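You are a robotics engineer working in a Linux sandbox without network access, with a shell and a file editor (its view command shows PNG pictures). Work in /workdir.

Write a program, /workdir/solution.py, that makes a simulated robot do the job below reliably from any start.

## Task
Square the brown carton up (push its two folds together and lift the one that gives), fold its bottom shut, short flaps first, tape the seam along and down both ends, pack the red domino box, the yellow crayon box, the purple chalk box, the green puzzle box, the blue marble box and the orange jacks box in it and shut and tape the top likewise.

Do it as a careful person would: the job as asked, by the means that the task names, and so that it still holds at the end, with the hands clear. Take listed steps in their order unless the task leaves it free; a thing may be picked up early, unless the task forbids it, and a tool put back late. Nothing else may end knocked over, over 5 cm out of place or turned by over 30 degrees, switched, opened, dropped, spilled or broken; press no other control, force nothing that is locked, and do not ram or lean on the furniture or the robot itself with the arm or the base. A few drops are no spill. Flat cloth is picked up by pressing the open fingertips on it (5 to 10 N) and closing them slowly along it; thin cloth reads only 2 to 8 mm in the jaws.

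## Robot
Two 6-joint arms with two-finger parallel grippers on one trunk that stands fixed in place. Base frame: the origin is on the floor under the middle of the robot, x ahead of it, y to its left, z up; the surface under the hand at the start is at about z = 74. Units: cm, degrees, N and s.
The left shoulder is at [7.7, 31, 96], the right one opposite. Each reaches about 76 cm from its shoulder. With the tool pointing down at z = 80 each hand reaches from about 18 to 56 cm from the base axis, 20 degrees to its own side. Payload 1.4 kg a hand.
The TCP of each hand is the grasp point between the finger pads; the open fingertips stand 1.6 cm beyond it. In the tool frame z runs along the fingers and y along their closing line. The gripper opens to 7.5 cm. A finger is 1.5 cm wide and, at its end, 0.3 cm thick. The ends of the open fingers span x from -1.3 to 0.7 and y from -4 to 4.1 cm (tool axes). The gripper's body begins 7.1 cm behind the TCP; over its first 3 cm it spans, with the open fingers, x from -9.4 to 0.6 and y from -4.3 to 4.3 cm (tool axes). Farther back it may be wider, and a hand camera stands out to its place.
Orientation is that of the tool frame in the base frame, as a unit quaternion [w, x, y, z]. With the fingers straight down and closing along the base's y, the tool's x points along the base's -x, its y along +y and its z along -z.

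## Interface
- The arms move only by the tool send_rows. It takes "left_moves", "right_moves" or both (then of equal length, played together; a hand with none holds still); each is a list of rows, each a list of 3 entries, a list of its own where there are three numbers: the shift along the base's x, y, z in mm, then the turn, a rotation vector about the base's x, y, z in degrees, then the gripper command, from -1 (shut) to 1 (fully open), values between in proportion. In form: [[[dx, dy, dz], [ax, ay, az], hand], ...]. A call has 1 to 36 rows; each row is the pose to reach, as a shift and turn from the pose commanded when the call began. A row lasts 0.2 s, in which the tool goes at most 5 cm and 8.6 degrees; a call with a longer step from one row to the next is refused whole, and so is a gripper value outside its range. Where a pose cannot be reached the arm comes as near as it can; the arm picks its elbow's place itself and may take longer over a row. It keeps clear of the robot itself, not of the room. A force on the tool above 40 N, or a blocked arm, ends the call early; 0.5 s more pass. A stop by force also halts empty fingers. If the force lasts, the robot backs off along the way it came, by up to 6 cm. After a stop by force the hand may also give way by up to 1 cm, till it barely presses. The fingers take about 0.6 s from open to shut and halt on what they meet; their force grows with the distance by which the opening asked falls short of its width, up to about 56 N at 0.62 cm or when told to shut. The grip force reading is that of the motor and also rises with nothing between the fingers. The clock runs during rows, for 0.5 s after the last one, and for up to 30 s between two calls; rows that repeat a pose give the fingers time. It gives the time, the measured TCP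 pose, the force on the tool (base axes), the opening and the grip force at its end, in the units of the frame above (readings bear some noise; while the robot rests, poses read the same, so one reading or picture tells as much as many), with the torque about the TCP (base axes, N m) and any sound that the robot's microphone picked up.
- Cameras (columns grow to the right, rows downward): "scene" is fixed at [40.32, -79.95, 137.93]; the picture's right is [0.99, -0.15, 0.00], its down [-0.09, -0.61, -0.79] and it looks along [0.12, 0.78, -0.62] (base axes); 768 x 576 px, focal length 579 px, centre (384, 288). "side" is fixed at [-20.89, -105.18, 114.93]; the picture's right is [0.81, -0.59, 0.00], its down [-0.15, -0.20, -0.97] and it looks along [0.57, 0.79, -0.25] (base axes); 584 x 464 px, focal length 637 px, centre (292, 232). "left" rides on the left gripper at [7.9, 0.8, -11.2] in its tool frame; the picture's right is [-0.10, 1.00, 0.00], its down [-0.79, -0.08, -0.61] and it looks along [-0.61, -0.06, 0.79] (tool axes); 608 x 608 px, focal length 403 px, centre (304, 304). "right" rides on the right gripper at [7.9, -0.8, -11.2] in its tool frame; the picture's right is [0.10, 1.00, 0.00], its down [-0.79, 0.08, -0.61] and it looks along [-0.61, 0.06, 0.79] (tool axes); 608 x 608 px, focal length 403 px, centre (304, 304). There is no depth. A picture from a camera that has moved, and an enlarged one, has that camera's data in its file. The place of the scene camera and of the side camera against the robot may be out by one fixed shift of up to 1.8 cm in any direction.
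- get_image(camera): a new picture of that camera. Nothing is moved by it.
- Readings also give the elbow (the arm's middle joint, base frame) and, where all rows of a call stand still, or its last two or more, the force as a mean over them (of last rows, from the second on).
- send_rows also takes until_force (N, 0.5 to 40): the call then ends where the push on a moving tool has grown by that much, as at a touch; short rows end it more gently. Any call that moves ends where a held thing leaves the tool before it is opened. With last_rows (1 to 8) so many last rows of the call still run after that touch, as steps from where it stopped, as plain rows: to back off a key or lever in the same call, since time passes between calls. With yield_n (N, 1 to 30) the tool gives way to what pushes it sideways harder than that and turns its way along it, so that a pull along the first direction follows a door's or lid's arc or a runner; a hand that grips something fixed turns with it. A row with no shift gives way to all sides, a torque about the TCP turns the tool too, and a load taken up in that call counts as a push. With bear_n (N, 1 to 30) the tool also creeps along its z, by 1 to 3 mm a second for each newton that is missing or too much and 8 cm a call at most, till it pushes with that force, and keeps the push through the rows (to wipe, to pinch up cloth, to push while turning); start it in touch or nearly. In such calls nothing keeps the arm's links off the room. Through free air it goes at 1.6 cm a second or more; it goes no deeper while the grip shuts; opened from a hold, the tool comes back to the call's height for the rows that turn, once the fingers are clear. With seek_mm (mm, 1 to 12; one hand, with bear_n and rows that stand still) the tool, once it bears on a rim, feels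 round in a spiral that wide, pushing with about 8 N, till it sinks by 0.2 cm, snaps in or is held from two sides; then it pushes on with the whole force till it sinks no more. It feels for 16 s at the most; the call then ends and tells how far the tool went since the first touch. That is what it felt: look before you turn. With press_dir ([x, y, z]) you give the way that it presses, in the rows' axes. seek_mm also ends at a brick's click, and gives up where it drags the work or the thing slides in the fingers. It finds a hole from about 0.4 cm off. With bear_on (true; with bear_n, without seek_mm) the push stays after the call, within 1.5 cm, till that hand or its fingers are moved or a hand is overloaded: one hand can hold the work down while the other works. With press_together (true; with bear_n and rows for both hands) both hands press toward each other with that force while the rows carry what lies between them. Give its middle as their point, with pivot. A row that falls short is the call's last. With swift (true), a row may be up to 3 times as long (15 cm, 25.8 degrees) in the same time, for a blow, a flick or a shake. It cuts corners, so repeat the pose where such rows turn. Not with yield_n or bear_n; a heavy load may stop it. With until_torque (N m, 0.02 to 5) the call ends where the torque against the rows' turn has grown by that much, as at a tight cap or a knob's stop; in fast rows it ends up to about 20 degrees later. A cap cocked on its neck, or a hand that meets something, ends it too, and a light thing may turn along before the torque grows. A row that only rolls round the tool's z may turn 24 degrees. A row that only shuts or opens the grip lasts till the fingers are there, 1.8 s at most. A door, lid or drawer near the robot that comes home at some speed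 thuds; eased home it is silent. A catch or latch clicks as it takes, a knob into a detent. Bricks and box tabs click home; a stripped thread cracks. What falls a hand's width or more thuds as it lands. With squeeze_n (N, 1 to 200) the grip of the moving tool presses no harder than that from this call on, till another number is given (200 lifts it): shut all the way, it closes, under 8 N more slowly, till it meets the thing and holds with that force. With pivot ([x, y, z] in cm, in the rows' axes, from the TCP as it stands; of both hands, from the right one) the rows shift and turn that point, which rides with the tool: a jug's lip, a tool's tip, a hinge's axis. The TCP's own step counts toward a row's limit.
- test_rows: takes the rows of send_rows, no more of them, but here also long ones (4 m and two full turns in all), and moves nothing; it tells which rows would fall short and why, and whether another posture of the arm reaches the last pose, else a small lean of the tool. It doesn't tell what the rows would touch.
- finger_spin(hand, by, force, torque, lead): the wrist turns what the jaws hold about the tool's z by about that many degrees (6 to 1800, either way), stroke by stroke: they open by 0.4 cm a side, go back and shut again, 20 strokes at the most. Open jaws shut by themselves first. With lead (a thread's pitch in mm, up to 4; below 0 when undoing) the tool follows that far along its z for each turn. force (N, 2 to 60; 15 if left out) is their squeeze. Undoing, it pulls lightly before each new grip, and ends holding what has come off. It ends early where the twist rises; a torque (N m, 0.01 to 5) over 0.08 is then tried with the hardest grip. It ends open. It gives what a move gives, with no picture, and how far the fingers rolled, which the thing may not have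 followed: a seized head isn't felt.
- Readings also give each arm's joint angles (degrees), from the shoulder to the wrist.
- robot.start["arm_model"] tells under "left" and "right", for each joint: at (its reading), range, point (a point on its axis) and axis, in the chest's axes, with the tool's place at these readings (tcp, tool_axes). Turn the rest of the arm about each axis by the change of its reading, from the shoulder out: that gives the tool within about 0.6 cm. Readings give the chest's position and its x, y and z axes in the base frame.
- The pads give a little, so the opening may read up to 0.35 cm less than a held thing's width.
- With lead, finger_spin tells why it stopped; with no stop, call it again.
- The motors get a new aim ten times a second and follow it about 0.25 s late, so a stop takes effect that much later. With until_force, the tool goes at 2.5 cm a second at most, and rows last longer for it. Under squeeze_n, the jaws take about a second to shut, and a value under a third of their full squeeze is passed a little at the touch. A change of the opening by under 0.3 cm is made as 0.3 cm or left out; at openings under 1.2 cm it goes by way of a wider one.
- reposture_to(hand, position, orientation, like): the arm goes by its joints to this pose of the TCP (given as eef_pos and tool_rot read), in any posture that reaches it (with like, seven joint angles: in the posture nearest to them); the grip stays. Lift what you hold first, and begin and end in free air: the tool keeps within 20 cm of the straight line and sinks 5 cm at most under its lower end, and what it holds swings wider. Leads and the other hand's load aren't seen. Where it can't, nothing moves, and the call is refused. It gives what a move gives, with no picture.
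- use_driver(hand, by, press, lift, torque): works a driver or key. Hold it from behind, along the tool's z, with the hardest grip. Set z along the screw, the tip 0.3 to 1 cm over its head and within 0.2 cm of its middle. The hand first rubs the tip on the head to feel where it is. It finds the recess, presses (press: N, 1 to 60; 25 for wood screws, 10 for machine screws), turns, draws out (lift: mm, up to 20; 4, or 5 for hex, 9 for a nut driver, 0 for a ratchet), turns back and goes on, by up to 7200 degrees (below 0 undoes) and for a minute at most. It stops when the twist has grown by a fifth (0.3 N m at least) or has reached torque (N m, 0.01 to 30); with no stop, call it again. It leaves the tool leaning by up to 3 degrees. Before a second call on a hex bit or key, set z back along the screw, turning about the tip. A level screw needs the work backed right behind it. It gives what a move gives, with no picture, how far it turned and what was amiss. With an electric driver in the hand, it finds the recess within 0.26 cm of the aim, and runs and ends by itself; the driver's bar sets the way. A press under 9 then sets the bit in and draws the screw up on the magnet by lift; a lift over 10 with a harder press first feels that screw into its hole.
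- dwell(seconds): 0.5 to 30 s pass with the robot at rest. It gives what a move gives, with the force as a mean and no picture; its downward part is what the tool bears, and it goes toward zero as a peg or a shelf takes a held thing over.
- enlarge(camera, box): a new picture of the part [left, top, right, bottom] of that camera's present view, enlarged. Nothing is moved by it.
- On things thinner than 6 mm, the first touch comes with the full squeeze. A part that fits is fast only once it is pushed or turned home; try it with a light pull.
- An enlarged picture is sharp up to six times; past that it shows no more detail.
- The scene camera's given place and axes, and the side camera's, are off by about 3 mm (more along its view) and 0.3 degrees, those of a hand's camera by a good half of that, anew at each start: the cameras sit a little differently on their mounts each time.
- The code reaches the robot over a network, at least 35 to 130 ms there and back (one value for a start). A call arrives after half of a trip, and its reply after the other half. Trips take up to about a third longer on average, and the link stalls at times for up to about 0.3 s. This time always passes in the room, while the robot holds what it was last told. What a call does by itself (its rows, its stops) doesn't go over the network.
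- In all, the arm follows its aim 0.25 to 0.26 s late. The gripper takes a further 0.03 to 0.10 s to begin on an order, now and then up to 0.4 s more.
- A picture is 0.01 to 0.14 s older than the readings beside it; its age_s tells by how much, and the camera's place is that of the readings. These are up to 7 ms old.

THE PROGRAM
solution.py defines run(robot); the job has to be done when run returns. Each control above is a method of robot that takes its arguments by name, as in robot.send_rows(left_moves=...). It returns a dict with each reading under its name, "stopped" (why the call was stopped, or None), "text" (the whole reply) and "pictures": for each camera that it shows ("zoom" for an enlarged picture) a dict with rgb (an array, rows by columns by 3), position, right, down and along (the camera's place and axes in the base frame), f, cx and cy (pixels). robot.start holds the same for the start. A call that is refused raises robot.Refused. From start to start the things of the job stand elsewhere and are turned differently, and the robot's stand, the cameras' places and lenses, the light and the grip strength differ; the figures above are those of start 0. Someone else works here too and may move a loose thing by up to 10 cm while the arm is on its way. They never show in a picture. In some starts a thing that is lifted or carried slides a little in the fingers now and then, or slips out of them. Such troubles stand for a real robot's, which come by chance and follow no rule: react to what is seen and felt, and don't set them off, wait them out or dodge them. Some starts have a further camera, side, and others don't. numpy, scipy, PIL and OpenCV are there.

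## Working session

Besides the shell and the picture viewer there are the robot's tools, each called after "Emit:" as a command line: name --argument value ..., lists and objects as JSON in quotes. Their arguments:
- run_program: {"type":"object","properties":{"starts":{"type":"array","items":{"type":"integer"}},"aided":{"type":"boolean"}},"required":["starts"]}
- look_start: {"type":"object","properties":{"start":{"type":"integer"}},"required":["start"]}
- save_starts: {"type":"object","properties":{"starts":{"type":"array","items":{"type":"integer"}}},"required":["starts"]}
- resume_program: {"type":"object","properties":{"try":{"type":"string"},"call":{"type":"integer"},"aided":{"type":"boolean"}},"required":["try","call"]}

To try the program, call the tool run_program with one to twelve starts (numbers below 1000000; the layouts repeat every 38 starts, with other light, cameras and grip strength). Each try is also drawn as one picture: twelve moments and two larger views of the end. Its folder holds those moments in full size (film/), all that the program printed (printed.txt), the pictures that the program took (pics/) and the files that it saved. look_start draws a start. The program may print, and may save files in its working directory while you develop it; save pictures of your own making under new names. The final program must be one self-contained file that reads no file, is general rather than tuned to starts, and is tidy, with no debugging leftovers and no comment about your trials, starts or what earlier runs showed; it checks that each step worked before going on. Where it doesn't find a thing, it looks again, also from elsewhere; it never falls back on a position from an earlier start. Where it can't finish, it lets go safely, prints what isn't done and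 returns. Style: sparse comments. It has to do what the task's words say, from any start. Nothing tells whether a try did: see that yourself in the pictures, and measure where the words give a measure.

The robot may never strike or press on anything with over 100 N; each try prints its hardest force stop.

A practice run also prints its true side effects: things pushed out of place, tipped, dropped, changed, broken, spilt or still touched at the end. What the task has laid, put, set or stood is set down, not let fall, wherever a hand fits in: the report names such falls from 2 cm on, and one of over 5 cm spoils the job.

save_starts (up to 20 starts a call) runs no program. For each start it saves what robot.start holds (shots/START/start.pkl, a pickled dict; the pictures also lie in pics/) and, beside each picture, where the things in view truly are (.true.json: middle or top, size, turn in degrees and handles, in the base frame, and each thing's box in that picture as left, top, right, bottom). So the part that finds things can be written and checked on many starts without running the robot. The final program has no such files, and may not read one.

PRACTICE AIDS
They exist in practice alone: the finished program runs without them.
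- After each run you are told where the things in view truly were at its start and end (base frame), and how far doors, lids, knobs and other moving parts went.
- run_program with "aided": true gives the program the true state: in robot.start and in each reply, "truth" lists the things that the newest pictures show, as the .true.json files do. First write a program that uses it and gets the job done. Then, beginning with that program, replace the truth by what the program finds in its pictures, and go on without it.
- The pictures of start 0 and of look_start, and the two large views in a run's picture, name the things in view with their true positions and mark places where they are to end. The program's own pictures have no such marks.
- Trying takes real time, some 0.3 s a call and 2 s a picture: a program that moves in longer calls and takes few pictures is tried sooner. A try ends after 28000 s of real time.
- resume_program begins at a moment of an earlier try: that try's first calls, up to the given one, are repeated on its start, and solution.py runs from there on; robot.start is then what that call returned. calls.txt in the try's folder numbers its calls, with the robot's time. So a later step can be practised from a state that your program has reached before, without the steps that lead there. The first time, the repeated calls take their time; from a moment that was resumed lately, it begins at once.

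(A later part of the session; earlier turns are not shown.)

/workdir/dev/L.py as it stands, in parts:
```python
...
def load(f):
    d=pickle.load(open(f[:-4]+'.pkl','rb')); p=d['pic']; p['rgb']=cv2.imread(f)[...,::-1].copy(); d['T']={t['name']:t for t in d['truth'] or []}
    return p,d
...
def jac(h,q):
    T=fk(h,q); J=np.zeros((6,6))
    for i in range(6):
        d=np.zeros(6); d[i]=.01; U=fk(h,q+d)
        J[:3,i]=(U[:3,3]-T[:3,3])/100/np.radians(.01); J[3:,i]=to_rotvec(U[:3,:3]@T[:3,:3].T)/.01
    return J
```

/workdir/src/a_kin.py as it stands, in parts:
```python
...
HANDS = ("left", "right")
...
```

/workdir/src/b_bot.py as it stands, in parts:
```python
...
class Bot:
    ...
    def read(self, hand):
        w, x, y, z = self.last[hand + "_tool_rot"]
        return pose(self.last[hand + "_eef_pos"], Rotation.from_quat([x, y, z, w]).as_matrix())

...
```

View /workdir/pics/a.png

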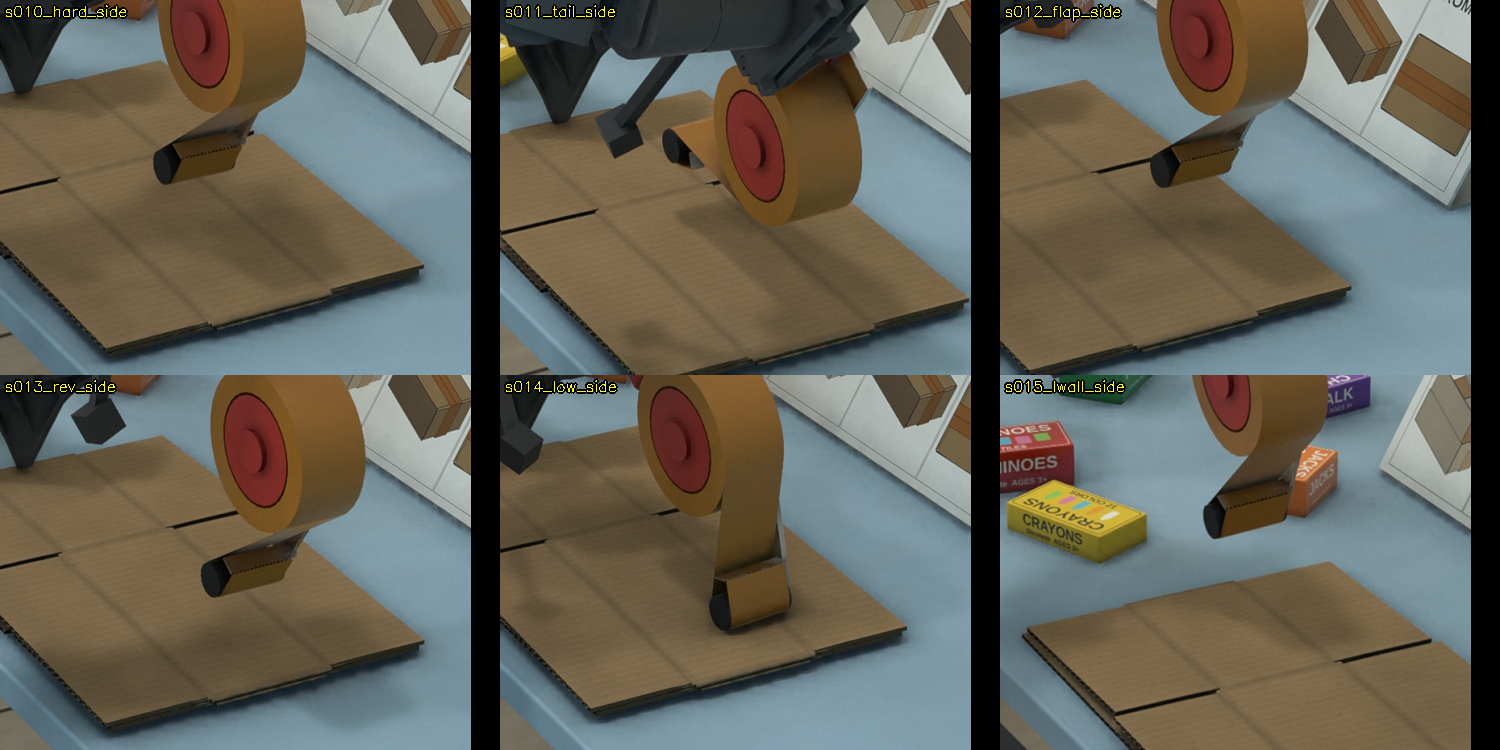

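```bash
cd /workdir && cat exp/e3.py && python3 - <<'EOF'
exec(open('dev/L.py').read())
for r in ('011_start8','011_start3','011_start21'):
    D=pickle.load(open(f'runs/{r}/data.pkl','rb'))
    print(type(D), len(D), D[0].keys() if isinstance(D[0],dict) else D[0])
    break
EOF
```

```text
def run(robot):
    b,_=begin(robot); T=truth(robot.start); c=T['brown carton']
    C=pose((*c['centre'][:2],TABLE),rot(Z,c['yaw'])); mid=apply(C,(7,0,1))
    rng=np.random.default_rng(int(abs(c['centre'][0]*10)))
    park={h:pose((22,44*side_of(h),100),rot(Z,30*side_of(h))@DOWN) for h in HANDS}
    b.swing(**park); b.jaws(left=0,right=0)
    data=[]
    for h in HANDS:
        n=0
        while n<22:
            q=ik(h,b.cmd[h])[0]+rng.normal(0,1,6)*[8,12,14,20,16,30]*(1 if rng.random()<.75 else .15)
            if n==0: q=rng.uniform([-20,10,40,0,50,-90],[60,70,120,85,130,90])
            P=fk(h,q)
            if ik(h,P)[1]<6 or not 84<P[2,3]<104 or P[0,3]>52 or P[0,3]<24 or P[1,3]*side_of(h)>30 or P[1,3]*side_of(h)<-25: continue
            cam=apply(P,(7.9,0,-11.2)); d=P[:3,:3].T@(mid-cam)
            if cam[2]<84 or apply(P,(-9.4,0,-7))[2]<84: continue
            al=d@vec(-.61,0,.79); dn=d@vec(-.79,0,-.61)
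            if al<15 or not -.55<dn/al<-.05 or abs(d[1]/al)>.45: continue
            q0=b.joints(h); qc0=ik(h,b.cmd[h])[0]
            why=b.swing(**{h:P}); n+=1
            r1=dict(b.last); 
            if n%4==0: b.last=b.robot.dwell(seconds=2)
            data.append(dict(h=h,qc0=qc0,q0=q0,qc=ik(h,b.cmd[h])[0],q1=np.delete(r1[h+'_joint angles'],2),q=b.joints(h),T=b.read(h),F=b.force(h),M=np.array(b.last[h+'_wrist_torque']),why=why))
            snap(b,f'{n}',cams=(h,))
        b.swing(**{h:park[h]})
    pickle.dump((data,c),open('data.pkl','wb'))
<class 'tuple'> 2 [{'h': 'left', 'qc0': array([-39.27,  -3.43, 103.37,  80.05,  90.  ,  -9.27]), 'q0': array([-38.7,  -2.4, 102.4,  80.6,  90.5,  -9.4]), 'qc': array([ 50.11,  36.27,  71.11,  46.35,  59.86, -11.72]), 'q1': array([ 49.8,  34.4,  73.8,  46.9,  61.1, -11.3]), 'q': array([ 49.8,  34.4,  73.8,  46.9,  61.1, -11.3]), 'T': array([[ -0.42,   0.9 ,  -0.13,  31.15],
       [  0.76,   0.27,  -0.59, -11.07],
       [ -0.5 ,  -0.35,  -0.79,  93.73],
       [  0.  ,   0.  ,   0.  ,   1.  ]]), 'F': array([-6.3,  5.3, -2. ]), 'M': array([ 0.15, -0.01,  0.04]), 'why': None}, {'h': 'left', 'qc0': array([ 50.11,  36.27,  71.11,  46.35,  59.86, -11.72]), 'q0': array([ 49.8,  34.4,  73.8,  46.9,  61.1, -11.3]), 'qc': array([47.42, 36.78, 72.9 , 47.34, 54.95, -5.95]), 'q1': array([47.5, 35.1, 73.7, 46.5, 56.7, -7.5]), 'q': array([47.5, 35.1, 73.7, 46.5, 56.7, -7.5]), 'T': array([[ -0.51,   0.84,  -0.17,  31.59],
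       [  0.72,   0.31,  -0.63, -10.79],
       [ -0.48,  -0.44,  -0.76,  93.86],
       [  0.  ,   0.  ,   0.  ,   1.  ]]), 'F': array([-2.9,  1.8, -0.3]), 'M': array([-0.01, -0.07,  0.  ]), 'why': None}, {'h': 'left', 'qc0': array([47.42, 36.78, 72.9 , 47.34, 54.95, -5.95]), 'q0': array([47.5, 35.1, 73.7, 46.5, 56.7, -7.5]), 'qc': array([49.17, 35.16, 74.18, 49.28, 57.5 , -4.37]), 'q1': array([48.4, 35.2, 74. , 47.8, 56.3, -5.5]), 'q': array([48.4, 35.2, 74. , 47.8, 56.3, -5.5]), 'T': array([[ -0.54,   0.82,  -0.2 ,  30.34],
       [  0.72,   0.32,  -0.61, -10.8 ],
       [ -0.44,  -0.47,  -0.77,  93.68],
       [  0.  ,   0.  ,   0.  ,   1.  ]]), 'F': array([ 3.7, -3.1,  1.1]), 'M': array([-0.1 , -0.04, -0.05]), 'why': None}, {'h': 'left', 'qc0': array([49.17, 35.16, 74.18, 49.28, 57.5 , -4.37]), 'q0': array([48.4, 35.2, 74. , 47.8, 56.3, -5.5]), 'qc': array([ 45.28,  36.33,  87.12,  29.53,  71.22, -30.51]), 'q1': array([ 45.4,  35.5,  86.2,  31.6,  69.7, -28.6]), 'q': array([ 45.3,  35.5,  86.5,  29.9,  70.3, -30.3]), 'T': array([[-0.14,  0.99,  0.07, 38.  ],
       [ 0.82,  0.16, -0.55, -7.39],
       [-0.56, -0.02, -0.83, 86.75],
       [ 0.  ,  0.  ,  0.  ,  1.  ]]), 'F': array([ 0.2, -1.9,  2.2]), 'M': array([0.  , 0.11, 0.01]), 'why': None}, {'h': 'left', 'qc0': array([ 45.28,  36.33,  87.12,  29.53,  71.22, -30.51]), 'q0': array([ 45.3,  35.5,  86.5,  29.9,  70.3, -30.3]), 'qc': array([ 45.22,  38.25,  85.26,  29.07,  70.83, -34.87]), 'q1': array([ 45.4,  37.5,  86.1,  29.8,  70.4, -33.4]), 'q': array([ 45.4,  37.5,  86.1,  29.8,  70.4, -33.4]), 'T': array([[-0.1 ,  0.99,  0.06, 38.25],
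       [ 0.84,  0.11, -0.54, -7.33],
       [-0.54, -0.  , -0.84, 85.37],
       [ 0.  ,  0.  ,  0.  ,  1.  ]]), 'F': array([-4.5,  4.1, -0.3]), 'M': array([-0.04,  0.1 ,  0.  ]), 'why': None}, {'h': 'left', 'qc0': array([ 45.22,  38.25,  85.26,  29.07,  70.83, -34.87]), 'q0': array([ 45.4,  37.5,  86.1,  29.8,  70.4, -33.4]), 'qc': array([ 43.88,  37.37,  83.94,  29.02,  72.09, -29.68]), 'q1': array([ 44.3,  37.6,  85.5,  29. ,  71.5, -30.6]), 'q': array([ 44.3,  37.6,  85.5,  29. ,  71.5, -30.6]), 'T': array([[-0.15,  0.98,  0.1 , 39.4 ],
       [ 0.82,  0.18, -0.54, -6.99],
       [-0.55, -0.  , -0.84, 85.72],
       [ 0.  ,  0.  ,  0.  ,  1.  ]]), 'F': array([-3. ,  2.2, -1. ]), 'M': array([-0.01,  0.09, -0.08]), 'why': None}, {'h': 'left', 'qc0': array([ 43.88,  37.37,  83.94,  29.02,  72.09, -29.68]), 'q0': array([ 44.3,  37.6,  85.5,  29. ,  71.5, -30.6]), 'qc': array([ 43.04,  36.92,  83.97,  29.  ,  70.44, -36.77]), 'q1': array([ 43.6,  37.5,  84.9,  29. ,  71.5, -34.6]), 'q': array([ 43.6,  37.5,  84.9,  29. ,  71.5, -34.6]), 'T': array([[-0.09,  0.99,  0.11, 40.43],
       [ 0.83,  0.13, -0.54, -6.78],
       [-0.55,  0.04, -0.83, 86.11],
       [ 0.  ,  0.  ,  0.  ,  1.  ]]), 'F': array([-1.6,  1.2, -1.3]), 'M': array([0.03, 0.01, 0.07]), 'why': None}, {'h': 'left', 'qc0': array([ 43.04,  36.92,  83.97,  29.  ,  70.44, -36.77]), 'q0': array([ 43.6,  37.5,  84.9,  29. ,  71.5, -34.6]), 'qc': array([ 44.22,  38.88,  86.47,  30.42,  68.28, -32.73]), 'q1': array([ 43.9,  37.9,  85.6,  29.2,  69.4, -33.8]), 'q': array([ 44. ,  38. ,  85.9,  29.3,  69.1, -33.1]), 'T': array([[-0.12,  0.99,  0.06, 39.02],
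       [ 0.83,  0.13, -0.55, -6.94],
       [-0.55, -0.02, -0.83, 85.27],
       [ 0.  ,  0.  ,  0.  ,  1.  ]]), 'F': array([ 0.4, -0.2,  1.7]), 'M': array([ 0.  , -0.06, -0.01]), 'why': None}, {'h': 'left', 'qc0': array([ 44.22,  38.88,  86.47,  30.42,  68.28, -32.73]), 'q0': array([ 44. ,  38. ,  85.9,  29.3,  69.1, -33.1]), 'qc': array([ 27.82,  48.82,  69.24,  42.03,  47.44, -20.81]), 'q1': array([ 28. ,  46.9,  71.3,  40.1,  49.9, -22. ]), 'q': array([ 28. ,  46.9,  71.3,  40.1,  49.9, -22. ]), 'T': array([[-0.55,  0.83, -0.05, 45.46],
       [ 0.62,  0.36, -0.7 , -1.71],
       [-0.57, -0.42, -0.71, 86.55],
       [ 0.  ,  0.  ,  0.  ,  1.  ]]), 'F': array([-6.2,  2.9,  0.5]), 'M': array([ 0.04, -0.1 , -0.01]), 'why': None}, {'h': 'left', 'qc0': array([ 27.82,  48.82,  69.24,  42.03,  47.44, -20.81]), 'q0': array([ 28. ,  46.9,  71.3,  40.1,  49.9, -22. ]), 'qc': array([ 28.28,  50.66,  67.05,  44.46,  44.41, -20.42]), 'q1': array([ 27.9,  48.8,  68.9,  43.1,  46.3, -20.9]), 'q': array([ 27.9,  48.8,  68.9,  43.1,  46.3, -20.9]), 'T': array([[-0.59,  0.8 , -0.11, 44.66],
       [ 0.6 ,  0.34, -0.72, -2.19],
       [-0.54, -0.49, -0.68, 86.64],
       [ 0.  ,  0.  ,  0.  ,  1.  ]]), 'F': array([-7.5,  3.4, -0.4]), 'M': array([ 0.06, -0.09, -0.02]), 'why': None}, {'h': 'left', 'qc0': array([ 28.28,  50.66,  67.05,  44.46,  44.41, -20.42]), 'q0': array([ 27.9,  48.8,  68.9,  43.1,  46.3, -20.9]), 'qc': array([ 28.83,  52.77,  66.66,  41.38,  43.88, -15.12]), 'q1': array([ 28.4,  51.3,  67.8,  42.7,  45.1, -17. ]), 'q': array([ 28.4,  51.3,  67.8,  42.7,  45.1, -17. ]), 'T': array([[-0.65,  0.75, -0.14, 44.17],
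       [ 0.58,  0.36, -0.73, -2.92],
       [-0.49, -0.55, -0.67, 85.44],
       [ 0.  ,  0.  ,  0.  ,  1.  ]]), 'F': array([-5.9,  2.9, -0.4]), 'M': array([ 0.1 , -0.01, -0.01]), 'why': None}, {'h': 'left', 'qc0': array([ 28.83,  52.77,  66.66,  41.38,  43.88, -15.12]), 'q0': array([ 28.4,  51.3,  67.8,  42.7,  45.1, -17. ]), 'qc': array([ 27.72,  52.64,  61.97,  40.12,  45.34, -21.98]), 'q1': array([ 28. ,  51.5,  62.3,  41.3,  45. , -20.7]), 'q': array([ 28. ,  51.5,  62.2,  41.2,  45. , -21.7]), 'T': array([[-0.52,  0.85, -0.07, 47.29],
       [ 0.57,  0.29, -0.76, -3.96],
       [-0.63, -0.44, -0.64, 87.95],
       [ 0.  ,  0.  ,  0.  ,  1.  ]]), 'F': array([-7.4,  2.9,  1.1]), 'M': array([-0.02,  0.09,  0.  ]), 'why': None}, {'h': 'left', 'qc0': array([ 27.72,  52.64,  61.97,  40.12,  45.34, -21.98]), 'q0': array([ 28. ,  51.5,  62.2,  41.2,  45. , -21.7]), 'qc': array([29.6 , 51.16, 57.95, 67.54, 62.45,  7.38]), 'q1': array([29.3, 51.4, 58.8, 66.3, 61. ,  5.7]), 'q': array([29.3, 51.4, 58.8, 66.3, 61. ,  5.7]), 'T': array([[-0.91,  0.36, -0.19, 40.86],
       [ 0.41,  0.79, -0.45,  0.78],
       [-0.01, -0.49, -0.87, 87.71],
       [ 0.  ,  0.  ,  0.  ,  1.  ]]), 'F': array([-5.3,  3.1, -1.3]), 'M': array([-0.06,  0.  , -0.01]), 'why': None}, {'h': 'left', 'qc0': array([29.6 , 51.16, 57.95, 67.54, 62.45,  7.38]), 'q0': array([29.3, 51.4, 58.8, 66.3, 61. ,  5.7]), 'qc': array([30.76, 52.2 , 52.72, 44.8 , 35.27, 42.11]), 'q1': array([30.4, 51.2, 52.9, 47.5, 37.7, 39.4]), 'q': array([30.4, 51.2, 52.9, 47.5, 37.7, 39.4]), 'T': array([[-0.99,  0.01, -0.15, 43.41],
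       [ 0.13,  0.54, -0.83, -9.21],
       [ 0.07, -0.84, -0.54, 97.31],
       [ 0.  ,  0.  ,  0.  ,  1.  ]]), 'F': array([-5.5,  4. , -0.8]), 'M': array([ 0.1 , -0.04,  0.04]), 'why': None}, {'h': 'left', 'qc0': array([30.76, 52.2 , 52.72, 44.8 , 35.27, 42.11]), 'q0': array([30.4, 51.2, 52.9, 47.5, 37.7, 39.4]), 'qc': array([22.13, 60.6 , 63.63, 59.77, 37.4 , 41.3 ]), 'q1': array([22.2, 59.6, 63. , 59.4, 36.7, 41. ]), 'q': array([22.2, 59.6, 63. , 59.4, 36.7, 41. ]), 'T': array([[-0.83, -0.46, -0.32, 41.8 ],
       [-0.09,  0.67, -0.73, -0.85],
       [ 0.55, -0.58, -0.6 , 86.3 ],
       [ 0.  ,  0.  ,  0.  ,  1.  ]]), 'F': array([-3.7,  0.6,  1.2]), 'M': array([-0.04, -0.04,  0.01]), 'why': None}, {'h': 'left', 'qc0': array([22.13, 60.6 , 63.63, 59.77, 37.4 , 41.3 ]), 'q0': array([22.2, 59.6, 63. , 59.4, 36.7, 41. ]), 'qc': array([22.46, 59.4 , 61.14, 63.45, 33.57, 42.  ]), 'q1': array([22.4, 59.7, 62.5, 62.2, 35.4, 41.4]), 'q': array([22.4, 59.7, 62.1, 63. , 34.8, 41.5]), 'T': array([[-0.79, -0.49, -0.36, 41.08],
       [-0.08,  0.67, -0.74, -1.04],
       [ 0.6 , -0.56, -0.57, 87.35],
       [ 0.  ,  0.  ,  0.  ,  1.  ]]), 'F': array([-4.3,  0.6, -1.6]), 'M': array([ 0.04, -0.13, -0.03]), 'why': None}, {'h': 'left', 'qc0': array([22.46, 59.4 , 61.14, 63.45, 33.57, 42.  ]), 'q0': array([22.4, 59.7, 62.1, 63. , 34.8, 41.5]), 'qc': array([20.99, 59.66, 62.13, 68.23, 31.93, 43.03]), 'q1': array([21.5, 59.7, 62. , 67. , 33.7, 42.3]), 'q': array([21.5, 59.7, 62. , 67. , 33.7, 42.3]), 'T': array([[-0.74, -0.56, -0.38, 40.73],
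       [-0.11,  0.66, -0.74, -0.33],
       [ 0.67, -0.51, -0.55, 88.04],
       [ 0.  ,  0.  ,  0.  ,  1.  ]]), 'F': array([-2.9,  0.1,  0.6]), 'M': array([ 0.03, -0.1 , -0.01]), 'why': None}, {'h': 'left', 'qc0': array([20.99, 59.66, 62.13, 68.23, 31.93, 43.03]), 'q0': array([21.5, 59.7, 62. , 67. , 33.7, 42.3]), 'qc': array([20.75, 65.58, 57.87, 44.61, 21.38, 13.59]), 'q1': array([21.1, 64.4, 58.4, 46.4, 23.1, 15.2]), 'q': array([21.1, 64.4, 58.4, 46.4, 23.1, 15.2]), 'T': array([[-0.96,  0.05, -0.26, 44.98],
       [ 0.26,  0.39, -0.88, -1.96],
       [ 0.06, -0.92, -0.39, 85.69],
       [ 0.  ,  0.  ,  0.  ,  1.  ]]), 'F': array([-7.1,  1.4,  1.3]), 'M': array([0.13, 0.01, 0.03]), 'why': None}, {'h': 'left', 'qc0': array([20.75, 65.58, 57.87, 44.61, 21.38, 13.59]), 'q0': array([21.1, 64.4, 58.4, 46.4, 23.1, 15.2]), 'qc': array([22.04, 64.24, 57.46, 47.9 , 23.34, 13.96]), 'q1': array([21.6, 64.4, 58.3, 47.1, 22.7, 13.9]), 'q': array([21.6, 64.4, 58.3, 47.1, 22.7, 13.9]), 'T': array([[-0.96,  0.06, -0.27, 44.59],
       [ 0.28,  0.38, -0.88, -2.17],
       [ 0.05, -0.92, -0.38, 85.86],
       [ 0.  ,  0.  ,  0.  ,  1.  ]]), 'F': array([-5.7,  1.5, -0.8]), 'M': array([-0.09,  0.01,  0.  ]), 'why': None}, {'h': 'left', 'qc0': array([22.04, 64.24, 57.46, 47.9 , 23.34, 13.96]), 'q0': array([21.6, 64.4, 58.3, 47.1, 22.7, 13.9]), 'qc': array([22.56, 62.83, 60.84, 47.25, 23.64, 20.81]), 'q1': array([22.2, 64.5, 59.7, 47.6, 22.8, 19.3]), 'q': array([22.3, 64.5, 60.1, 47.6, 22.8, 20.3]), 'T': array([[-0.95, -0.07, -0.3 , 43.47],
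       [ 0.24,  0.42, -0.87, -2.54],
       [ 0.19, -0.9 , -0.38, 85.52],
       [ 0.  ,  0.  ,  0.  ,  1.  ]]), 'F': array([ 8.5, -1.2, -2.5]), 'M': array([-0.07,  0.01,  0.  ]), 'why': None}, {'h': 'left', 'qc0': array([22.56, 62.83, 60.84, 47.25, 23.64, 20.81]), 'q0': array([22.3, 64.5, 60.1, 47.6, 22.8, 20.3]), 'qc': array([22.34, 52.67, 60.44, 46.4 , 18.02, 33.32]), 'q1': array([22.1, 54.3, 60.3, 47.3, 19.4, 31.6]), 'q': array([22.1, 54.3, 60.3, 47.3, 19.4, 31.6]), 'T': array([[-0.96, -0.12, -0.26, 44.25],
       [ 0.2 ,  0.36, -0.91, -3.33],
       [ 0.21, -0.93, -0.32, 95.23],
       [ 0.  ,  0.  ,  0.  ,  1.  ]]), 'F': array([ 3.9,  0.4, -0.2]), 'M': array([ 0.2 , -0.06,  0.03]), 'why': None}, {'h': 'left', 'qc0': array([22.34, 52.67, 60.44, 46.4 , 18.02, 33.32]), 'q0': array([22.1, 54.3, 60.3, 47.3, 19.4, 31.6]), 'qc': array([19.92, 58.14, 54.39, 63.1 , 23.93, 27.23]), 'q1': array([20. , 57.8, 53.9, 61.3, 22.1, 27.8]), 'q': array([20. , 57.8, 53.9, 61.3, 22.1, 27.8]), 'T': array([[-0.93, -0.23, -0.28, 44.51],
       [ 0.16,  0.44, -0.89, -1.26],
       [ 0.32, -0.87, -0.37, 94.41],
       [ 0.  ,  0.  ,  0.  ,  1.  ]]), 'F': array([-8.8,  0.8, -1.3]), 'M': array([-0.12,  0.08,  0.03]), 'why': None}, {'h': 'right', 'qc0': array([-39.27,  -3.43, 103.37,  80.05,  90.  ,  -9.27]), 'q0': array([-38.7,  -3.3, 103.6,  79.5,  90.4,  -8.6]), 'qc': array([ 31.19,  30.05,  97.94,  53.96, 128.41,  40.26]), 'q1': array([ 30.4,  29. ,  99.3,  54.5, 126. ,  38. ]), 'q': array([ 30.4,  29. ,  99.3,  54.5, 126. ,  38. ]), 'T': array([[ -0.95,   0.19,   0.26,  38.47],
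       [  0.02,   0.85,  -0.53, -19.74],
       [ -0.32,  -0.49,  -0.81,  86.38],
       [  0.  ,   0.  ,   0.  ,   1.  ]]), 'F': array([-4. , -2.4,  0. ]), 'M': array([0.  , 0.1 , 0.02]), 'why': None}, {'h': 'right', 'qc0': array([ 31.19,  30.05,  97.94,  53.96, 128.41,  40.26]), 'q0': array([ 30.4,  29. ,  99.3,  54.5, 126. ,  38. ]), 'qc': array([ 29.29,  32.74,  95.84,  54.11, 125.95,  39.57]), 'q1': array([ 29.7,  32. ,  96.7,  54.3, 127. ,  39.2]), 'q': array([ 29.7,  32. ,  96.7,  54.3, 127. ,  39.2]), 'T': array([[ -0.94,   0.22,   0.26,  39.65],
       [  0.04,   0.84,  -0.54, -19.76],
       [ -0.34,  -0.5 ,  -0.8 ,  85.58],
       [  0.  ,   0.  ,   0.  ,   1.  ]]), 'F': array([-3.3, -3.5, -0.2]), 'M': array([-0.04,  0.01,  0.05]), 'why': None}, {'h': 'right', 'qc0': array([ 29.29,  32.74,  95.84,  54.11, 125.95,  39.57]), 'q0': array([ 29.7,  32. ,  96.7,  54.3, 127. ,  39.2]), 'qc': array([ 29.43,  33.8 ,  96.5 ,  55.58, 124.95,  34.37]), 'q1': array([ 29.6,  32.6,  96.7,  54.6, 125.9,  35.5]), 'q': array([ 29.6,  32.6,  96.7,  54.6, 125.9,  35.5]), 'T': array([[ -0.96,   0.15,   0.24,  39.22],
       [ -0.  ,   0.84,  -0.54, -19.95],
       [ -0.28,  -0.52,  -0.81,  85.27],
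       [  0.  ,   0.  ,   0.  ,   1.  ]]), 'F': array([-1.3, -0.3,  1. ]), 'M': array([-0.01, -0.11, -0.04]), 'why': None}, {'h': 'right', 'qc0': array([ 29.43,  33.8 ,  96.5 ,  55.58, 124.95,  34.37]), 'q0': array([ 29.6,  32.6,  96.7,  54.6, 125.9,  35.5]), 'qc': array([ 29.35,  32.09,  99.15,  56.21, 123.46,  39.97]), 'q1': array([ 29.6,  32.5,  98.8,  55.1, 124.7,  37.9]), 'q': array([ 29.5,  32.5,  99. ,  55.2, 124.3,  39.1]), 'T': array([[ -0.96,   0.18,   0.2 ,  37.75],
       [  0.05,   0.84,  -0.54, -20.14],
       [ -0.26,  -0.51,  -0.82,  84.37],
       [  0.  ,   0.  ,   0.  ,   1.  ]]), 'F': array([ 1.3,  0.9, -0.6]), 'M': array([-0.06, -0.05,  0.03]), 'why': None}, {'h': 'right', 'qc0': array([ 29.35,  32.09,  99.15,  56.21, 123.46,  39.97]), 'q0': array([ 29.5,  32.5,  99. ,  55.2, 124.3,  39.1]), 'qc': array([ 29.28,  32.51,  96.36,  58.47, 123.5 ,  39.82]), 'q1': array([ 29.5,  32.5,  97.5,  57.2, 124.3,  39.2]), 'q': array([ 29.5,  32.5,  97.5,  57.2, 124.3,  39.2]), 'T': array([[ -0.96,   0.18,   0.19,  37.85],
       [  0.05,   0.84,  -0.54, -20.1 ],
       [ -0.26,  -0.51,  -0.82,  85.01],
       [  0.  ,   0.  ,   0.  ,   1.  ]]), 'F': array([-1.7, -2.2, -0.7]), 'M': array([-0.04, -0.03,  0.09]), 'why': None}, {'h': 'right', 'qc0': array([ 29.28,  32.51,  96.36,  58.47, 123.5 ,  39.82]), 'q0': array([ 29.5,  32.5,  97.5,  57.2, 124.3,  39.2]), 'qc': array([ 30.6 ,  30.78,  93.49,  58.55, 130.08,  43.26]), 'q1': array([ 30.3,  32.3,  94.4,  58.3, 128.9,  42.9]), 'q': array([ 30.3,  32.3,  94.4,  58.3, 128.9,  42.9]), 'T': array([[ -0.93,   0.27,   0.26,  39.62],
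       [  0.07,   0.81,  -0.58, -19.78],
       [ -0.36,  -0.52,  -0.78,  86.66],
       [  0.  ,   0.  ,   0.  ,   1.  ]]), 'F': array([-0.1,  0. , -2.6]), 'M': array([0.06, 0.02, 0.05]), 'why': None}, {'h': 'right', 'qc0': array([ 30.6 ,  30.78,  93.49,  58.55, 130.08,  43.26]), 'q0': array([ 30.3,  32.3,  94.4,  58.3, 128.9,  42.9]), 'qc': array([ 32.16,  29.97,  96.34,  60.9 , 129.84,  43.88]), 'q1': array([ 31.9,  31.6,  95.2,  60.1, 129.1,  43.6]), 'q': array([ 31.9,  31.6,  95.2,  60.1, 129.1,  43.6]), 'T': array([[ -0.94,   0.24,   0.26,  38.51],
       [  0.05,   0.81,  -0.58, -19.32],
       [ -0.34,  -0.54,  -0.77,  86.97],
       [  0.  ,   0.  ,   0.  ,   1.  ]]), 'F': array([ 4.2,  2.7, -1. ]), 'M': array([0.08, 0.02, 0.07]), 'why': None}, {'h': 'right', 'qc0': array([ 32.16,  29.97,  96.34,  60.9 , 129.84,  43.88]), 'q0': array([ 31.9,  31.6,  95.2,  60.1, 129.1,  43.6]), 'qc': array([ 32.99,  27.72,  96.47,  61.13, 132.47,  42.1 ]), 'q1': array([ 32.6,  29.3,  95.7,  60.8, 130.9,  43.2]), 'q': array([ 32.7,  29.1,  95.7,  61. , 131.3,  43.1]), 'T': array([[ -0.93,   0.23,   0.29,  38.45],
       [  0.01,   0.8 ,  -0.6 , -19.53],
       [ -0.38,  -0.55,  -0.75,  88.54],
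       [  0.  ,   0.  ,   0.  ,   1.  ]]), 'F': array([ 2.2,  2. , -1.3]), 'M': array([ 0.11, -0.01, -0.03]), 'why': None}, {'h': 'right', 'qc0': array([ 32.99,  27.72,  96.47,  61.13, 132.47,  42.1 ]), 'q0': array([ 32.7,  29.1,  95.7,  61. , 131.3,  43.1]), 'qc': array([ 40.45,  36.3 ,  92.4 ,  67.38, 127.66, -16.92]), 'q1': array([ 40.2,  35.2,  93.4,  66.7, 128.5, -14.5]), 'q': array([ 40.2,  35.2,  93.4,  66.7, 128.5, -14.5]), 'T': array([[ -0.56,  -0.79,   0.25,  36.8 ],
       [ -0.73,   0.32,  -0.61, -18.72],
       [  0.4 ,  -0.52,  -0.75,  89.1 ],
       [  0.  ,   0.  ,   0.  ,   1.  ]]), 'F': array([-3.7, -4.8, -0.6]), 'M': array([-0.01, -0.09,  0.01]), 'why': None}, {'h': 'right', 'qc0': array([ 40.45,  36.3 ,  92.4 ,  67.38, 127.66, -16.92]), 'q0': array([ 40.2,  35.2,  93.4,  66.7, 128.5, -14.5]), 'qc': array([ 57.24,  45.97,  92.65,  66.85, 155.62, -11.6 ]), 'q1': array([ 56.8,  44.8,  93.4,  66.4, 153. , -12.3]), 'q': array([ 56.8,  44.8,  93.4,  66.4, 153. , -12.3]), 'T': array([[ -0.36,  -0.68,   0.64,  36.09],
       [ -0.73,  -0.22,  -0.65, -11.89],
       [  0.58,  -0.7 ,  -0.41,  89.44],
       [  0.  ,   0.  ,   0.  ,   1.  ]]), 'F': array([-1.8, -4.4,  0.6]), 'M': array([ 0.05,  0.04, -0.05]), 'why': None}, {'h': 'right', 'qc0': array([ 57.24,  45.97,  92.65,  66.85, 155.62, -11.6 ]), 'q0': array([ 56.8,  44.8,  93.4,  66.4, 153. , -12.3]), 'qc': array([ 58.71,  44.96,  89.61,  65.2 , 155.42, -16.13]), 'q1': array([ 58.1,  44.8,  91.2,  65.5, 154.5, -15.1]), 'q': array([ 58.1,  44.8,  91.2,  65.5, 154.5, -15.1]), 'T': array([[ -0.33,  -0.65,   0.68,  36.64],
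       [ -0.75,  -0.26,  -0.61, -10.17],
       [  0.57,  -0.72,  -0.4 ,  90.29],
       [  0.  ,   0.  ,   0.  ,   1.  ]]), 'F': array([-0.7, -1.7, -1.8]), 'M': array([ 0.04,  0.06, -0.05]), 'why': None}, {'h': 'right', 'qc0': array([ 58.71,  44.96,  89.61,  65.2 , 155.42, -16.13]), 'q0': array([ 58.1,  44.8,  91.2,  65.5, 154.5, -15.1]), 'qc': array([ 59.1 ,  43.41,  91.84,  65.1 , 156.67, -26.69]), 'q1': array([ 58.5,  44.7,  90.9,  65.4, 155.5, -25.2]), 'q': array([ 58.6,  44.6,  91.1,  65.4, 155.5, -26.2]), 'T': array([[-0.2 , -0.68,  0.7 , 37.21],
       [-0.69, -0.41, -0.6 , -9.52],
       [ 0.7 , -0.6 , -0.39, 91.17],
       [ 0.  ,  0.  ,  0.  ,  1.  ]]), 'F': array([ 1.9,  4.4, -0.9]), 'M': array([ 0.06,  0.06, -0.06]), 'why': None}, {'h': 'right', 'qc0': array([ 59.1 ,  43.41,  91.84,  65.1 , 156.67, -26.69]), 'q0': array([ 58.6,  44.6,  91.1,  65.4, 155.5, -26.2]), 'qc': array([ 60.7 ,  44.47,  91.49,  63.17, 153.97, -24.54]), 'q1': array([ 60.2,  44.7,  91.1,  64. , 155.2, -25.7]), 'q': array([ 60.2,  44.7,  91.1,  64. , 155.2, -25.7]), 'T': array([[-0.2 , -0.67,  0.72, 36.67],
       [-0.71, -0.41, -0.57, -8.44],
       [ 0.68, -0.62, -0.39, 90.85],
       [ 0.  ,  0.  ,  0.  ,  1.  ]]), 'F': array([1.8, 2.6, 0. ]), 'M': array([-0.13, -0.01,  0.04]), 'why': None}, {'h': 'right', 'qc0': array([ 60.7 ,  44.47,  91.49,  63.17, 153.97, -24.54]), 'q0': array([ 60.2,  44.7,  91.1,  64. , 155.2, -25.7]), 'qc': array([ 50.48,  46.29,  82.32,  70.18, 136.44, -53.13]), 'q1': array([ 50.8,  45. ,  83.2,  69.3, 138.1, -51.5]), 'q': array([ 50.8,  45. ,  83.2,  69.3, 138.1, -51.5]), 'T': array([[  0.14,  -0.88,   0.45,  40.27],
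       [ -0.65,  -0.42,  -0.63, -11.24],
       [  0.74,  -0.21,  -0.64,  89.88],
       [  0.  ,   0.  ,   0.  ,   1.  ]]), 'F': array([-3. , -4.6,  0.3]), 'M': array([ 0.03, -0.13,  0.03]), 'why': None}, {'h': 'right', 'qc0': array([ 50.48,  46.29,  82.32,  70.18, 136.44, -53.13]), 'q0': array([ 50.8,  45. ,  83.2,  69.3, 138.1, -51.5]), 'qc': array([ 50.36,  40.51,  79.77,  72.95, 144.08, -78.24]), 'q1': array([ 50.7,  42.2,  80. ,  72.5, 142.6, -75.6]), 'q': array([ 50.7,  42.2,  80. ,  72.5, 142.6, -75.6]), 'T': array([[ 0.43, -0.74,  0.52, 42.96],
       [-0.41, -0.67, -0.62, -9.82],
       [ 0.81,  0.06, -0.59, 94.23],
       [ 0.  ,  0.  ,  0.  ,  1.  ]]), 'F': array([-1.3, -0.6, -2.2]), 'M': array([ 0.15,  0.03, -0.08]), 'why': None}, {'h': 'right', 'qc0': array([ 50.36,  40.51,  79.77,  72.95, 144.08, -78.24]), 'q0': array([ 50.7,  42.2,  80. ,  72.5, 142.6, -75.6]), 'qc': array([ 49.58,  42.12,  77.91,  75.34, 140.25, -78.44]), 'q1': array([ 50.4,  42.2,  78.9,  74.4, 141.8, -77.5]), 'q': array([ 50.3,  42.2,  78.7,  75.1, 141.2, -77.5]), 'T': array([[  0.47,  -0.73,   0.49,  42.93],
       [ -0.39,  -0.67,  -0.63, -10.02],
       [  0.79,   0.11,  -0.6 ,  94.46],
       [  0.  ,   0.  ,   0.  ,   1.  ]]), 'F': array([-1.5, -2.7, -0.8]), 'M': array([ 0.01, -0.15,  0.01]), 'why': None}, {'h': 'right', 'qc0': array([ 49.58,  42.12,  77.91,  75.34, 140.25, -78.44]), 'q0': array([ 50.3,  42.2,  78.7,  75.1, 141.2, -77.5]), 'qc': array([ 49.95,  41.86,  76.45,  74.  , 138.33, -81.77]), 'q1': array([ 50.3,  42.2,  76.9,  75.2, 139.7, -80. ]), 'q': array([ 50.3,  42.2,  76.9,  75.2, 139.7, -80. ]), 'T': array([[ 0.5 , -0.72,  0.49, 43.2 ],
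       [-0.39, -0.69, -0.61, -9.39],
       [ 0.77,  0.11, -0.63, 94.65],
       [ 0.  ,  0.  ,  0.  ,  1.  ]]), 'F': array([-2.6, -2.8, -0.9]), 'M': array([-0.05, -0.04, -0.01]), 'why': None}, {'h': 'right', 'qc0': array([ 49.95,  41.86,  76.45,  74.  , 138.33, -81.77]), 'q0': array([ 50.3,  42.2,  76.9,  75.2, 139.7, -80. ]), 'qc': array([ 54.77,  51.87,  76.18,  79.87, 136.03, -77.8 ]), 'q1': array([ 54.5,  51. ,  76.9,  78.2, 137.3, -78.7]), 'q': array([ 54.5,  51. ,  76.9,  78.2, 137.3, -78.7]), 'T': array([[ 0.62, -0.66,  0.43, 40.35],
       [-0.27, -0.69, -0.67, -7.91],
       [ 0.73,  0.3 , -0.61, 88.78],
       [ 0.  ,  0.  ,  0.  ,  1.  ]]), 'F': array([-1.7, -3.9, -0.4]), 'M': array([-0.04, -0.08,  0.1 ]), 'why': None}, {'h': 'right', 'qc0': array([ 54.77,  51.87,  76.18,  79.87, 136.03, -77.8 ]), 'q0': array([ 54.5,  51. ,  76.9,  78.2, 137.3, -78.7]), 'qc': array([ 55.13,  52.06,  76.47,  78.75, 133.95, -75.49]), 'q1': array([ 54.6,  51.2,  76.9,  78.9, 135.5, -76.6]), 'q': array([ 54.6,  51.2,  76.9,  78.9, 135.5, -76.6]), 'T': array([[ 0.62, -0.68,  0.4 , 39.78],
       [-0.31, -0.67, -0.67, -8.15],
       [ 0.72,  0.29, -0.62, 88.35],
       [ 0.  ,  0.  ,  0.  ,  1.  ]]), 'F': array([-0.6, -5.2,  2. ]), 'M': array([-0.1 , -0.02,  0.07]), 'why': None}, {'h': 'right', 'qc0': array([ 55.13,  52.06,  76.47,  78.75, 133.95, -75.49]), 'q0': array([ 54.6,  51.2,  76.9,  78.9, 135.5, -76.6]), 'qc': array([ 55.16,  50.7 ,  73.32,  76.42, 134.89, -75.16]), 'q1': array([ 54.8,  51.2,  74.8,  77. , 135. , -75.8]), 'q': array([ 54.9,  51.2,  74.7,  76.4, 135. , -75.7]), 'T': array([[ 0.58, -0.7 ,  0.42, 40.41],
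       [-0.37, -0.69, -0.62, -6.76],
       [ 0.73,  0.21, -0.65, 88.53],
       [ 0.  ,  0.  ,  0.  ,  1.  ]]), 'F': array([-0.6, -2.6, -1.2]), 'M': array([-0.07,  0.04,  0.02]), 'why': None}, {'h': 'right', 'qc0': array([ 55.16,  50.7 ,  73.32,  76.42, 134.89, -75.16]), 'q0': array([ 54.9,  51.2,  74.7,  76.4, 135. , -75.7]), 'qc': array([ 56.17,  48.96,  71.53,  76.87, 135.26, -63.58]), 'q1': array([ 55.8,  50.5,  73.1,  76.4, 135. , -66. ]), 'q': array([ 55.8,  50.5,  73.1,  76.4, 135. , -66. ]), 'T': array([[ 0.44, -0.78,  0.45, 39.92],
       [-0.5 , -0.63, -0.6 , -6.08],
       [ 0.75,  0.04, -0.66, 89.56],
       [ 0.  ,  0.  ,  0.  ,  1.  ]]), 'F': array([-0.2,  0.2, -3.2]), 'M': array([-0.03,  0.05,  0.02]), 'why': None}, {'h': 'right', 'qc0': array([ 56.17,  48.96,  71.53,  76.87, 135.26, -63.58]), 'q0': array([ 55.8,  50.5,  73.1,  76.4, 135. , -66. ]), 'qc': array([ 56.87,  50.01,  72.36,  79.84, 136.38, -66.57]), 'q1': array([ 56.4,  50.4,  73.1,  78.6, 135.2, -65.6]), 'q': array([ 56.4,  50.4,  73.1,  78.6, 135.2, -65.6]), 'T': array([[ 0.46, -0.77,  0.44, 39.35],
       [-0.47, -0.63, -0.61, -6.18],
       [ 0.75,  0.07, -0.65, 89.91],
       [ 0.  ,  0.  ,  0.  ,  1.  ]]), 'F': array([-0.8, -0.9, -0.9]), 'M': array([ 0.12,  0.05, -0.03]), 'why': None}]
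```

```bash
cd /workdir && python3 - <<'EOF'
exec(open('dev/L.py').read())
for r in ('011_start8','011_start3','011_start21'):
    D,c=pickle.load(open(f'runs/{r}/data.pkl','rb'))
    for h in HANDS:
        E=np.array([np.radians(d['qc']-d['q']) for d in D if d['h']==h]); Tq=np.array([-jac(h,d['q']).T@np.r_[d['F'],d['M']] for d in D if d['h']==h])
        S=np.array([np.sign(d['qc']-d['qc0'])*(abs(d['qc']-d['qc0'])>4) for d in D if d['h']==h])
        K=[np.polyfit(E[:,i],Tq[:,i],1) for i in range(6)]
        print(r,h,'K',np.array(K)[:,0].round(1),'off',np.array(K)[:,1].round(2))
        f=[np.linalg.lstsq(np.c_[S[:,i],np.ones(len(S))][S[:,i]!=0],np.degrees(E[:,i])[S[:,i]!=0],rcond=None)[0] for i in range(6)]
        print('      fric',np.array(f)[:,0].round(2),'bias',np.array(f)[:,1].round(2))
p,d=load('runs/011_start8/s001_1_left.png'); print(d['T']['brown carton left wall'], p.keys())
EOF
```

```text
011_start8 left K [46.6 -0.3 54.5  5.8 -0.6  2.6] off [-0.6  -0.35 -0.39 -0.68  0.09 -0.04]
      fric [0.22 1.44 0.75 1.33 1.61 1.22] bias [ 0.09 -0.18 -0.12 -0.02 -0.21  0.17]
011_start8 right K [-13.8   6.   53.7   3.9   5.5   3.5] off [ 0.35 -0.32 -0.   -0.21  0.11 -0.04]
      fric [0.38 1.37 0.54 0.81 1.58 1.56] bias [ 0.06 -0.32 -0.54  0.27  0.34  0.  ]
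011_start3 left K [-6.1 -3.5 68.  26.   3.5  3.2] off [-0.08 -0.21 -0.1  -0.28 -0.    0.01]
      fric [0.38 1.26 0.93 1.11 1.44 1.49] bias [ 0.08 -0.12 -0.03 -0.11 -0.11  0.23]
011_start3 right K [27.4  2.  14.2  0.7  1.3  2.6] off [-0.05 -0.01  0.02 -0.1   0.06 -0.02]
      fric [0.34 1.09 0.61 1.06 1.78 0.91] bias [ 0.16  0.13 -0.66  0.88 -0.56  0.55]
011_start21 left K [14.9 -2.5 73.7 -3.9 -0.7  3.7] off [-0.07 -0.28  0.12 -0.08  0.04  0.02]
      fric [0.1  1.29 1.06 1.62 1.57 1.51] bias [ 0.25  0.   -0.31  0.   -0.17 -0.17]
011_start21 right K [ 4.5 -8.3 63.4 -3.2  4.  -0.6] off [-0.02 -0.1   0.11 -0.02 -0.02  0.01]
      fric [0.28 1.23 0.87 1.38 1.09 1.56] bias [-0.05 -0.09 -0.    0.03  0.09 -0.15]
{'name': 'brown carton left wall', 'centre': [43.3, -15.9, 74.8], 'moves': 'turns', 'axis': [-1.0, 0.03, 0.0], 'pivot': [43.1, -23.4, 74.9], 'now': 2.0, 'shut_open': [90.0, 0.0]} dict_keys(['position', 'right', 'down', 'along', 'f', 'cx', 'cy', 'age_s', 'rgb'])
```

```bash
cd /workdir && cat dev/topview.py | head -40; ls pics | head -30; ls shots/0 shots/0/pics
```

```text
import pickle, numpy as np, cv2, sys
def proj(p,P):
    d=np.asarray(P,float)-np.asarray(p['position'])
    z=d@np.asarray(p['along'])
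    return np.stack([p['cx']+p['f']*(d@np.asarray(p['right']))/z, p['cy']+p['f']*(d@np.asarray(p['down']))/z],-1), z
def top(p,z=74,xr=(10,100),yr=(-90,60),res=0.25):
    xs=np.arange(xr[1],xr[0],-res); ys=np.arange(yr[1],yr[0],-res)
    X,Y=np.meshgrid(xs,ys,indexing='ij')
    uv,zz=proj(p,np.stack([X,Y,np.full_like(X,z)],-1))
    uv[zz<1]=-100
    return cv2.remap(p['rgb'],uv[...,0].astype(np.float32)-.5,uv[...,1].astype(np.float32)-.5,cv2.INTER_LINEAR)
if __name__=='__main__':
    for k,rng in enumerate([range(0,20),range(20,38)]):
        W=np.zeros((360*5,600*4,3),np.uint8)
        for i,s in enumerate(rng):
            d=pickle.load(open(f'shots/{s}/start.pkl','rb'))
            im=top(d['pictures']['scene'])
            for x in range(20,100,20):
                cv2.line(im,(0,int((100-x)*4)),(600,int((100-x)*4)),(255,255,0),1)
            for y in range(-80,60,20):
                cv2.line(im,(int((60-y)*4),0),(int((60-y)*4),360),(255,255,0) if y else (255,0,0),1)
            cv2.putText(im,str(s),(5,25),0,1,(255,0,0),2)
            W[(i//4)*360:(i//4+1)*360,(i%4)*600:(i%4+1)*600]=im
        cv2.imwrite(f'pics/top{k}.png',W[...,::-1])
a.png
m0.png
m1.png
top0.png
top1.png
shots/0:
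pics
start.pkl

shots/0/pics:
000_left.json
000_left.png
000_left.true.json
000_right.json
000_right.png
000_right.true.json
000_scene.json
000_scene.png
000_scene.true.json
000_side.json
000_side.png
000_side.true.json
```

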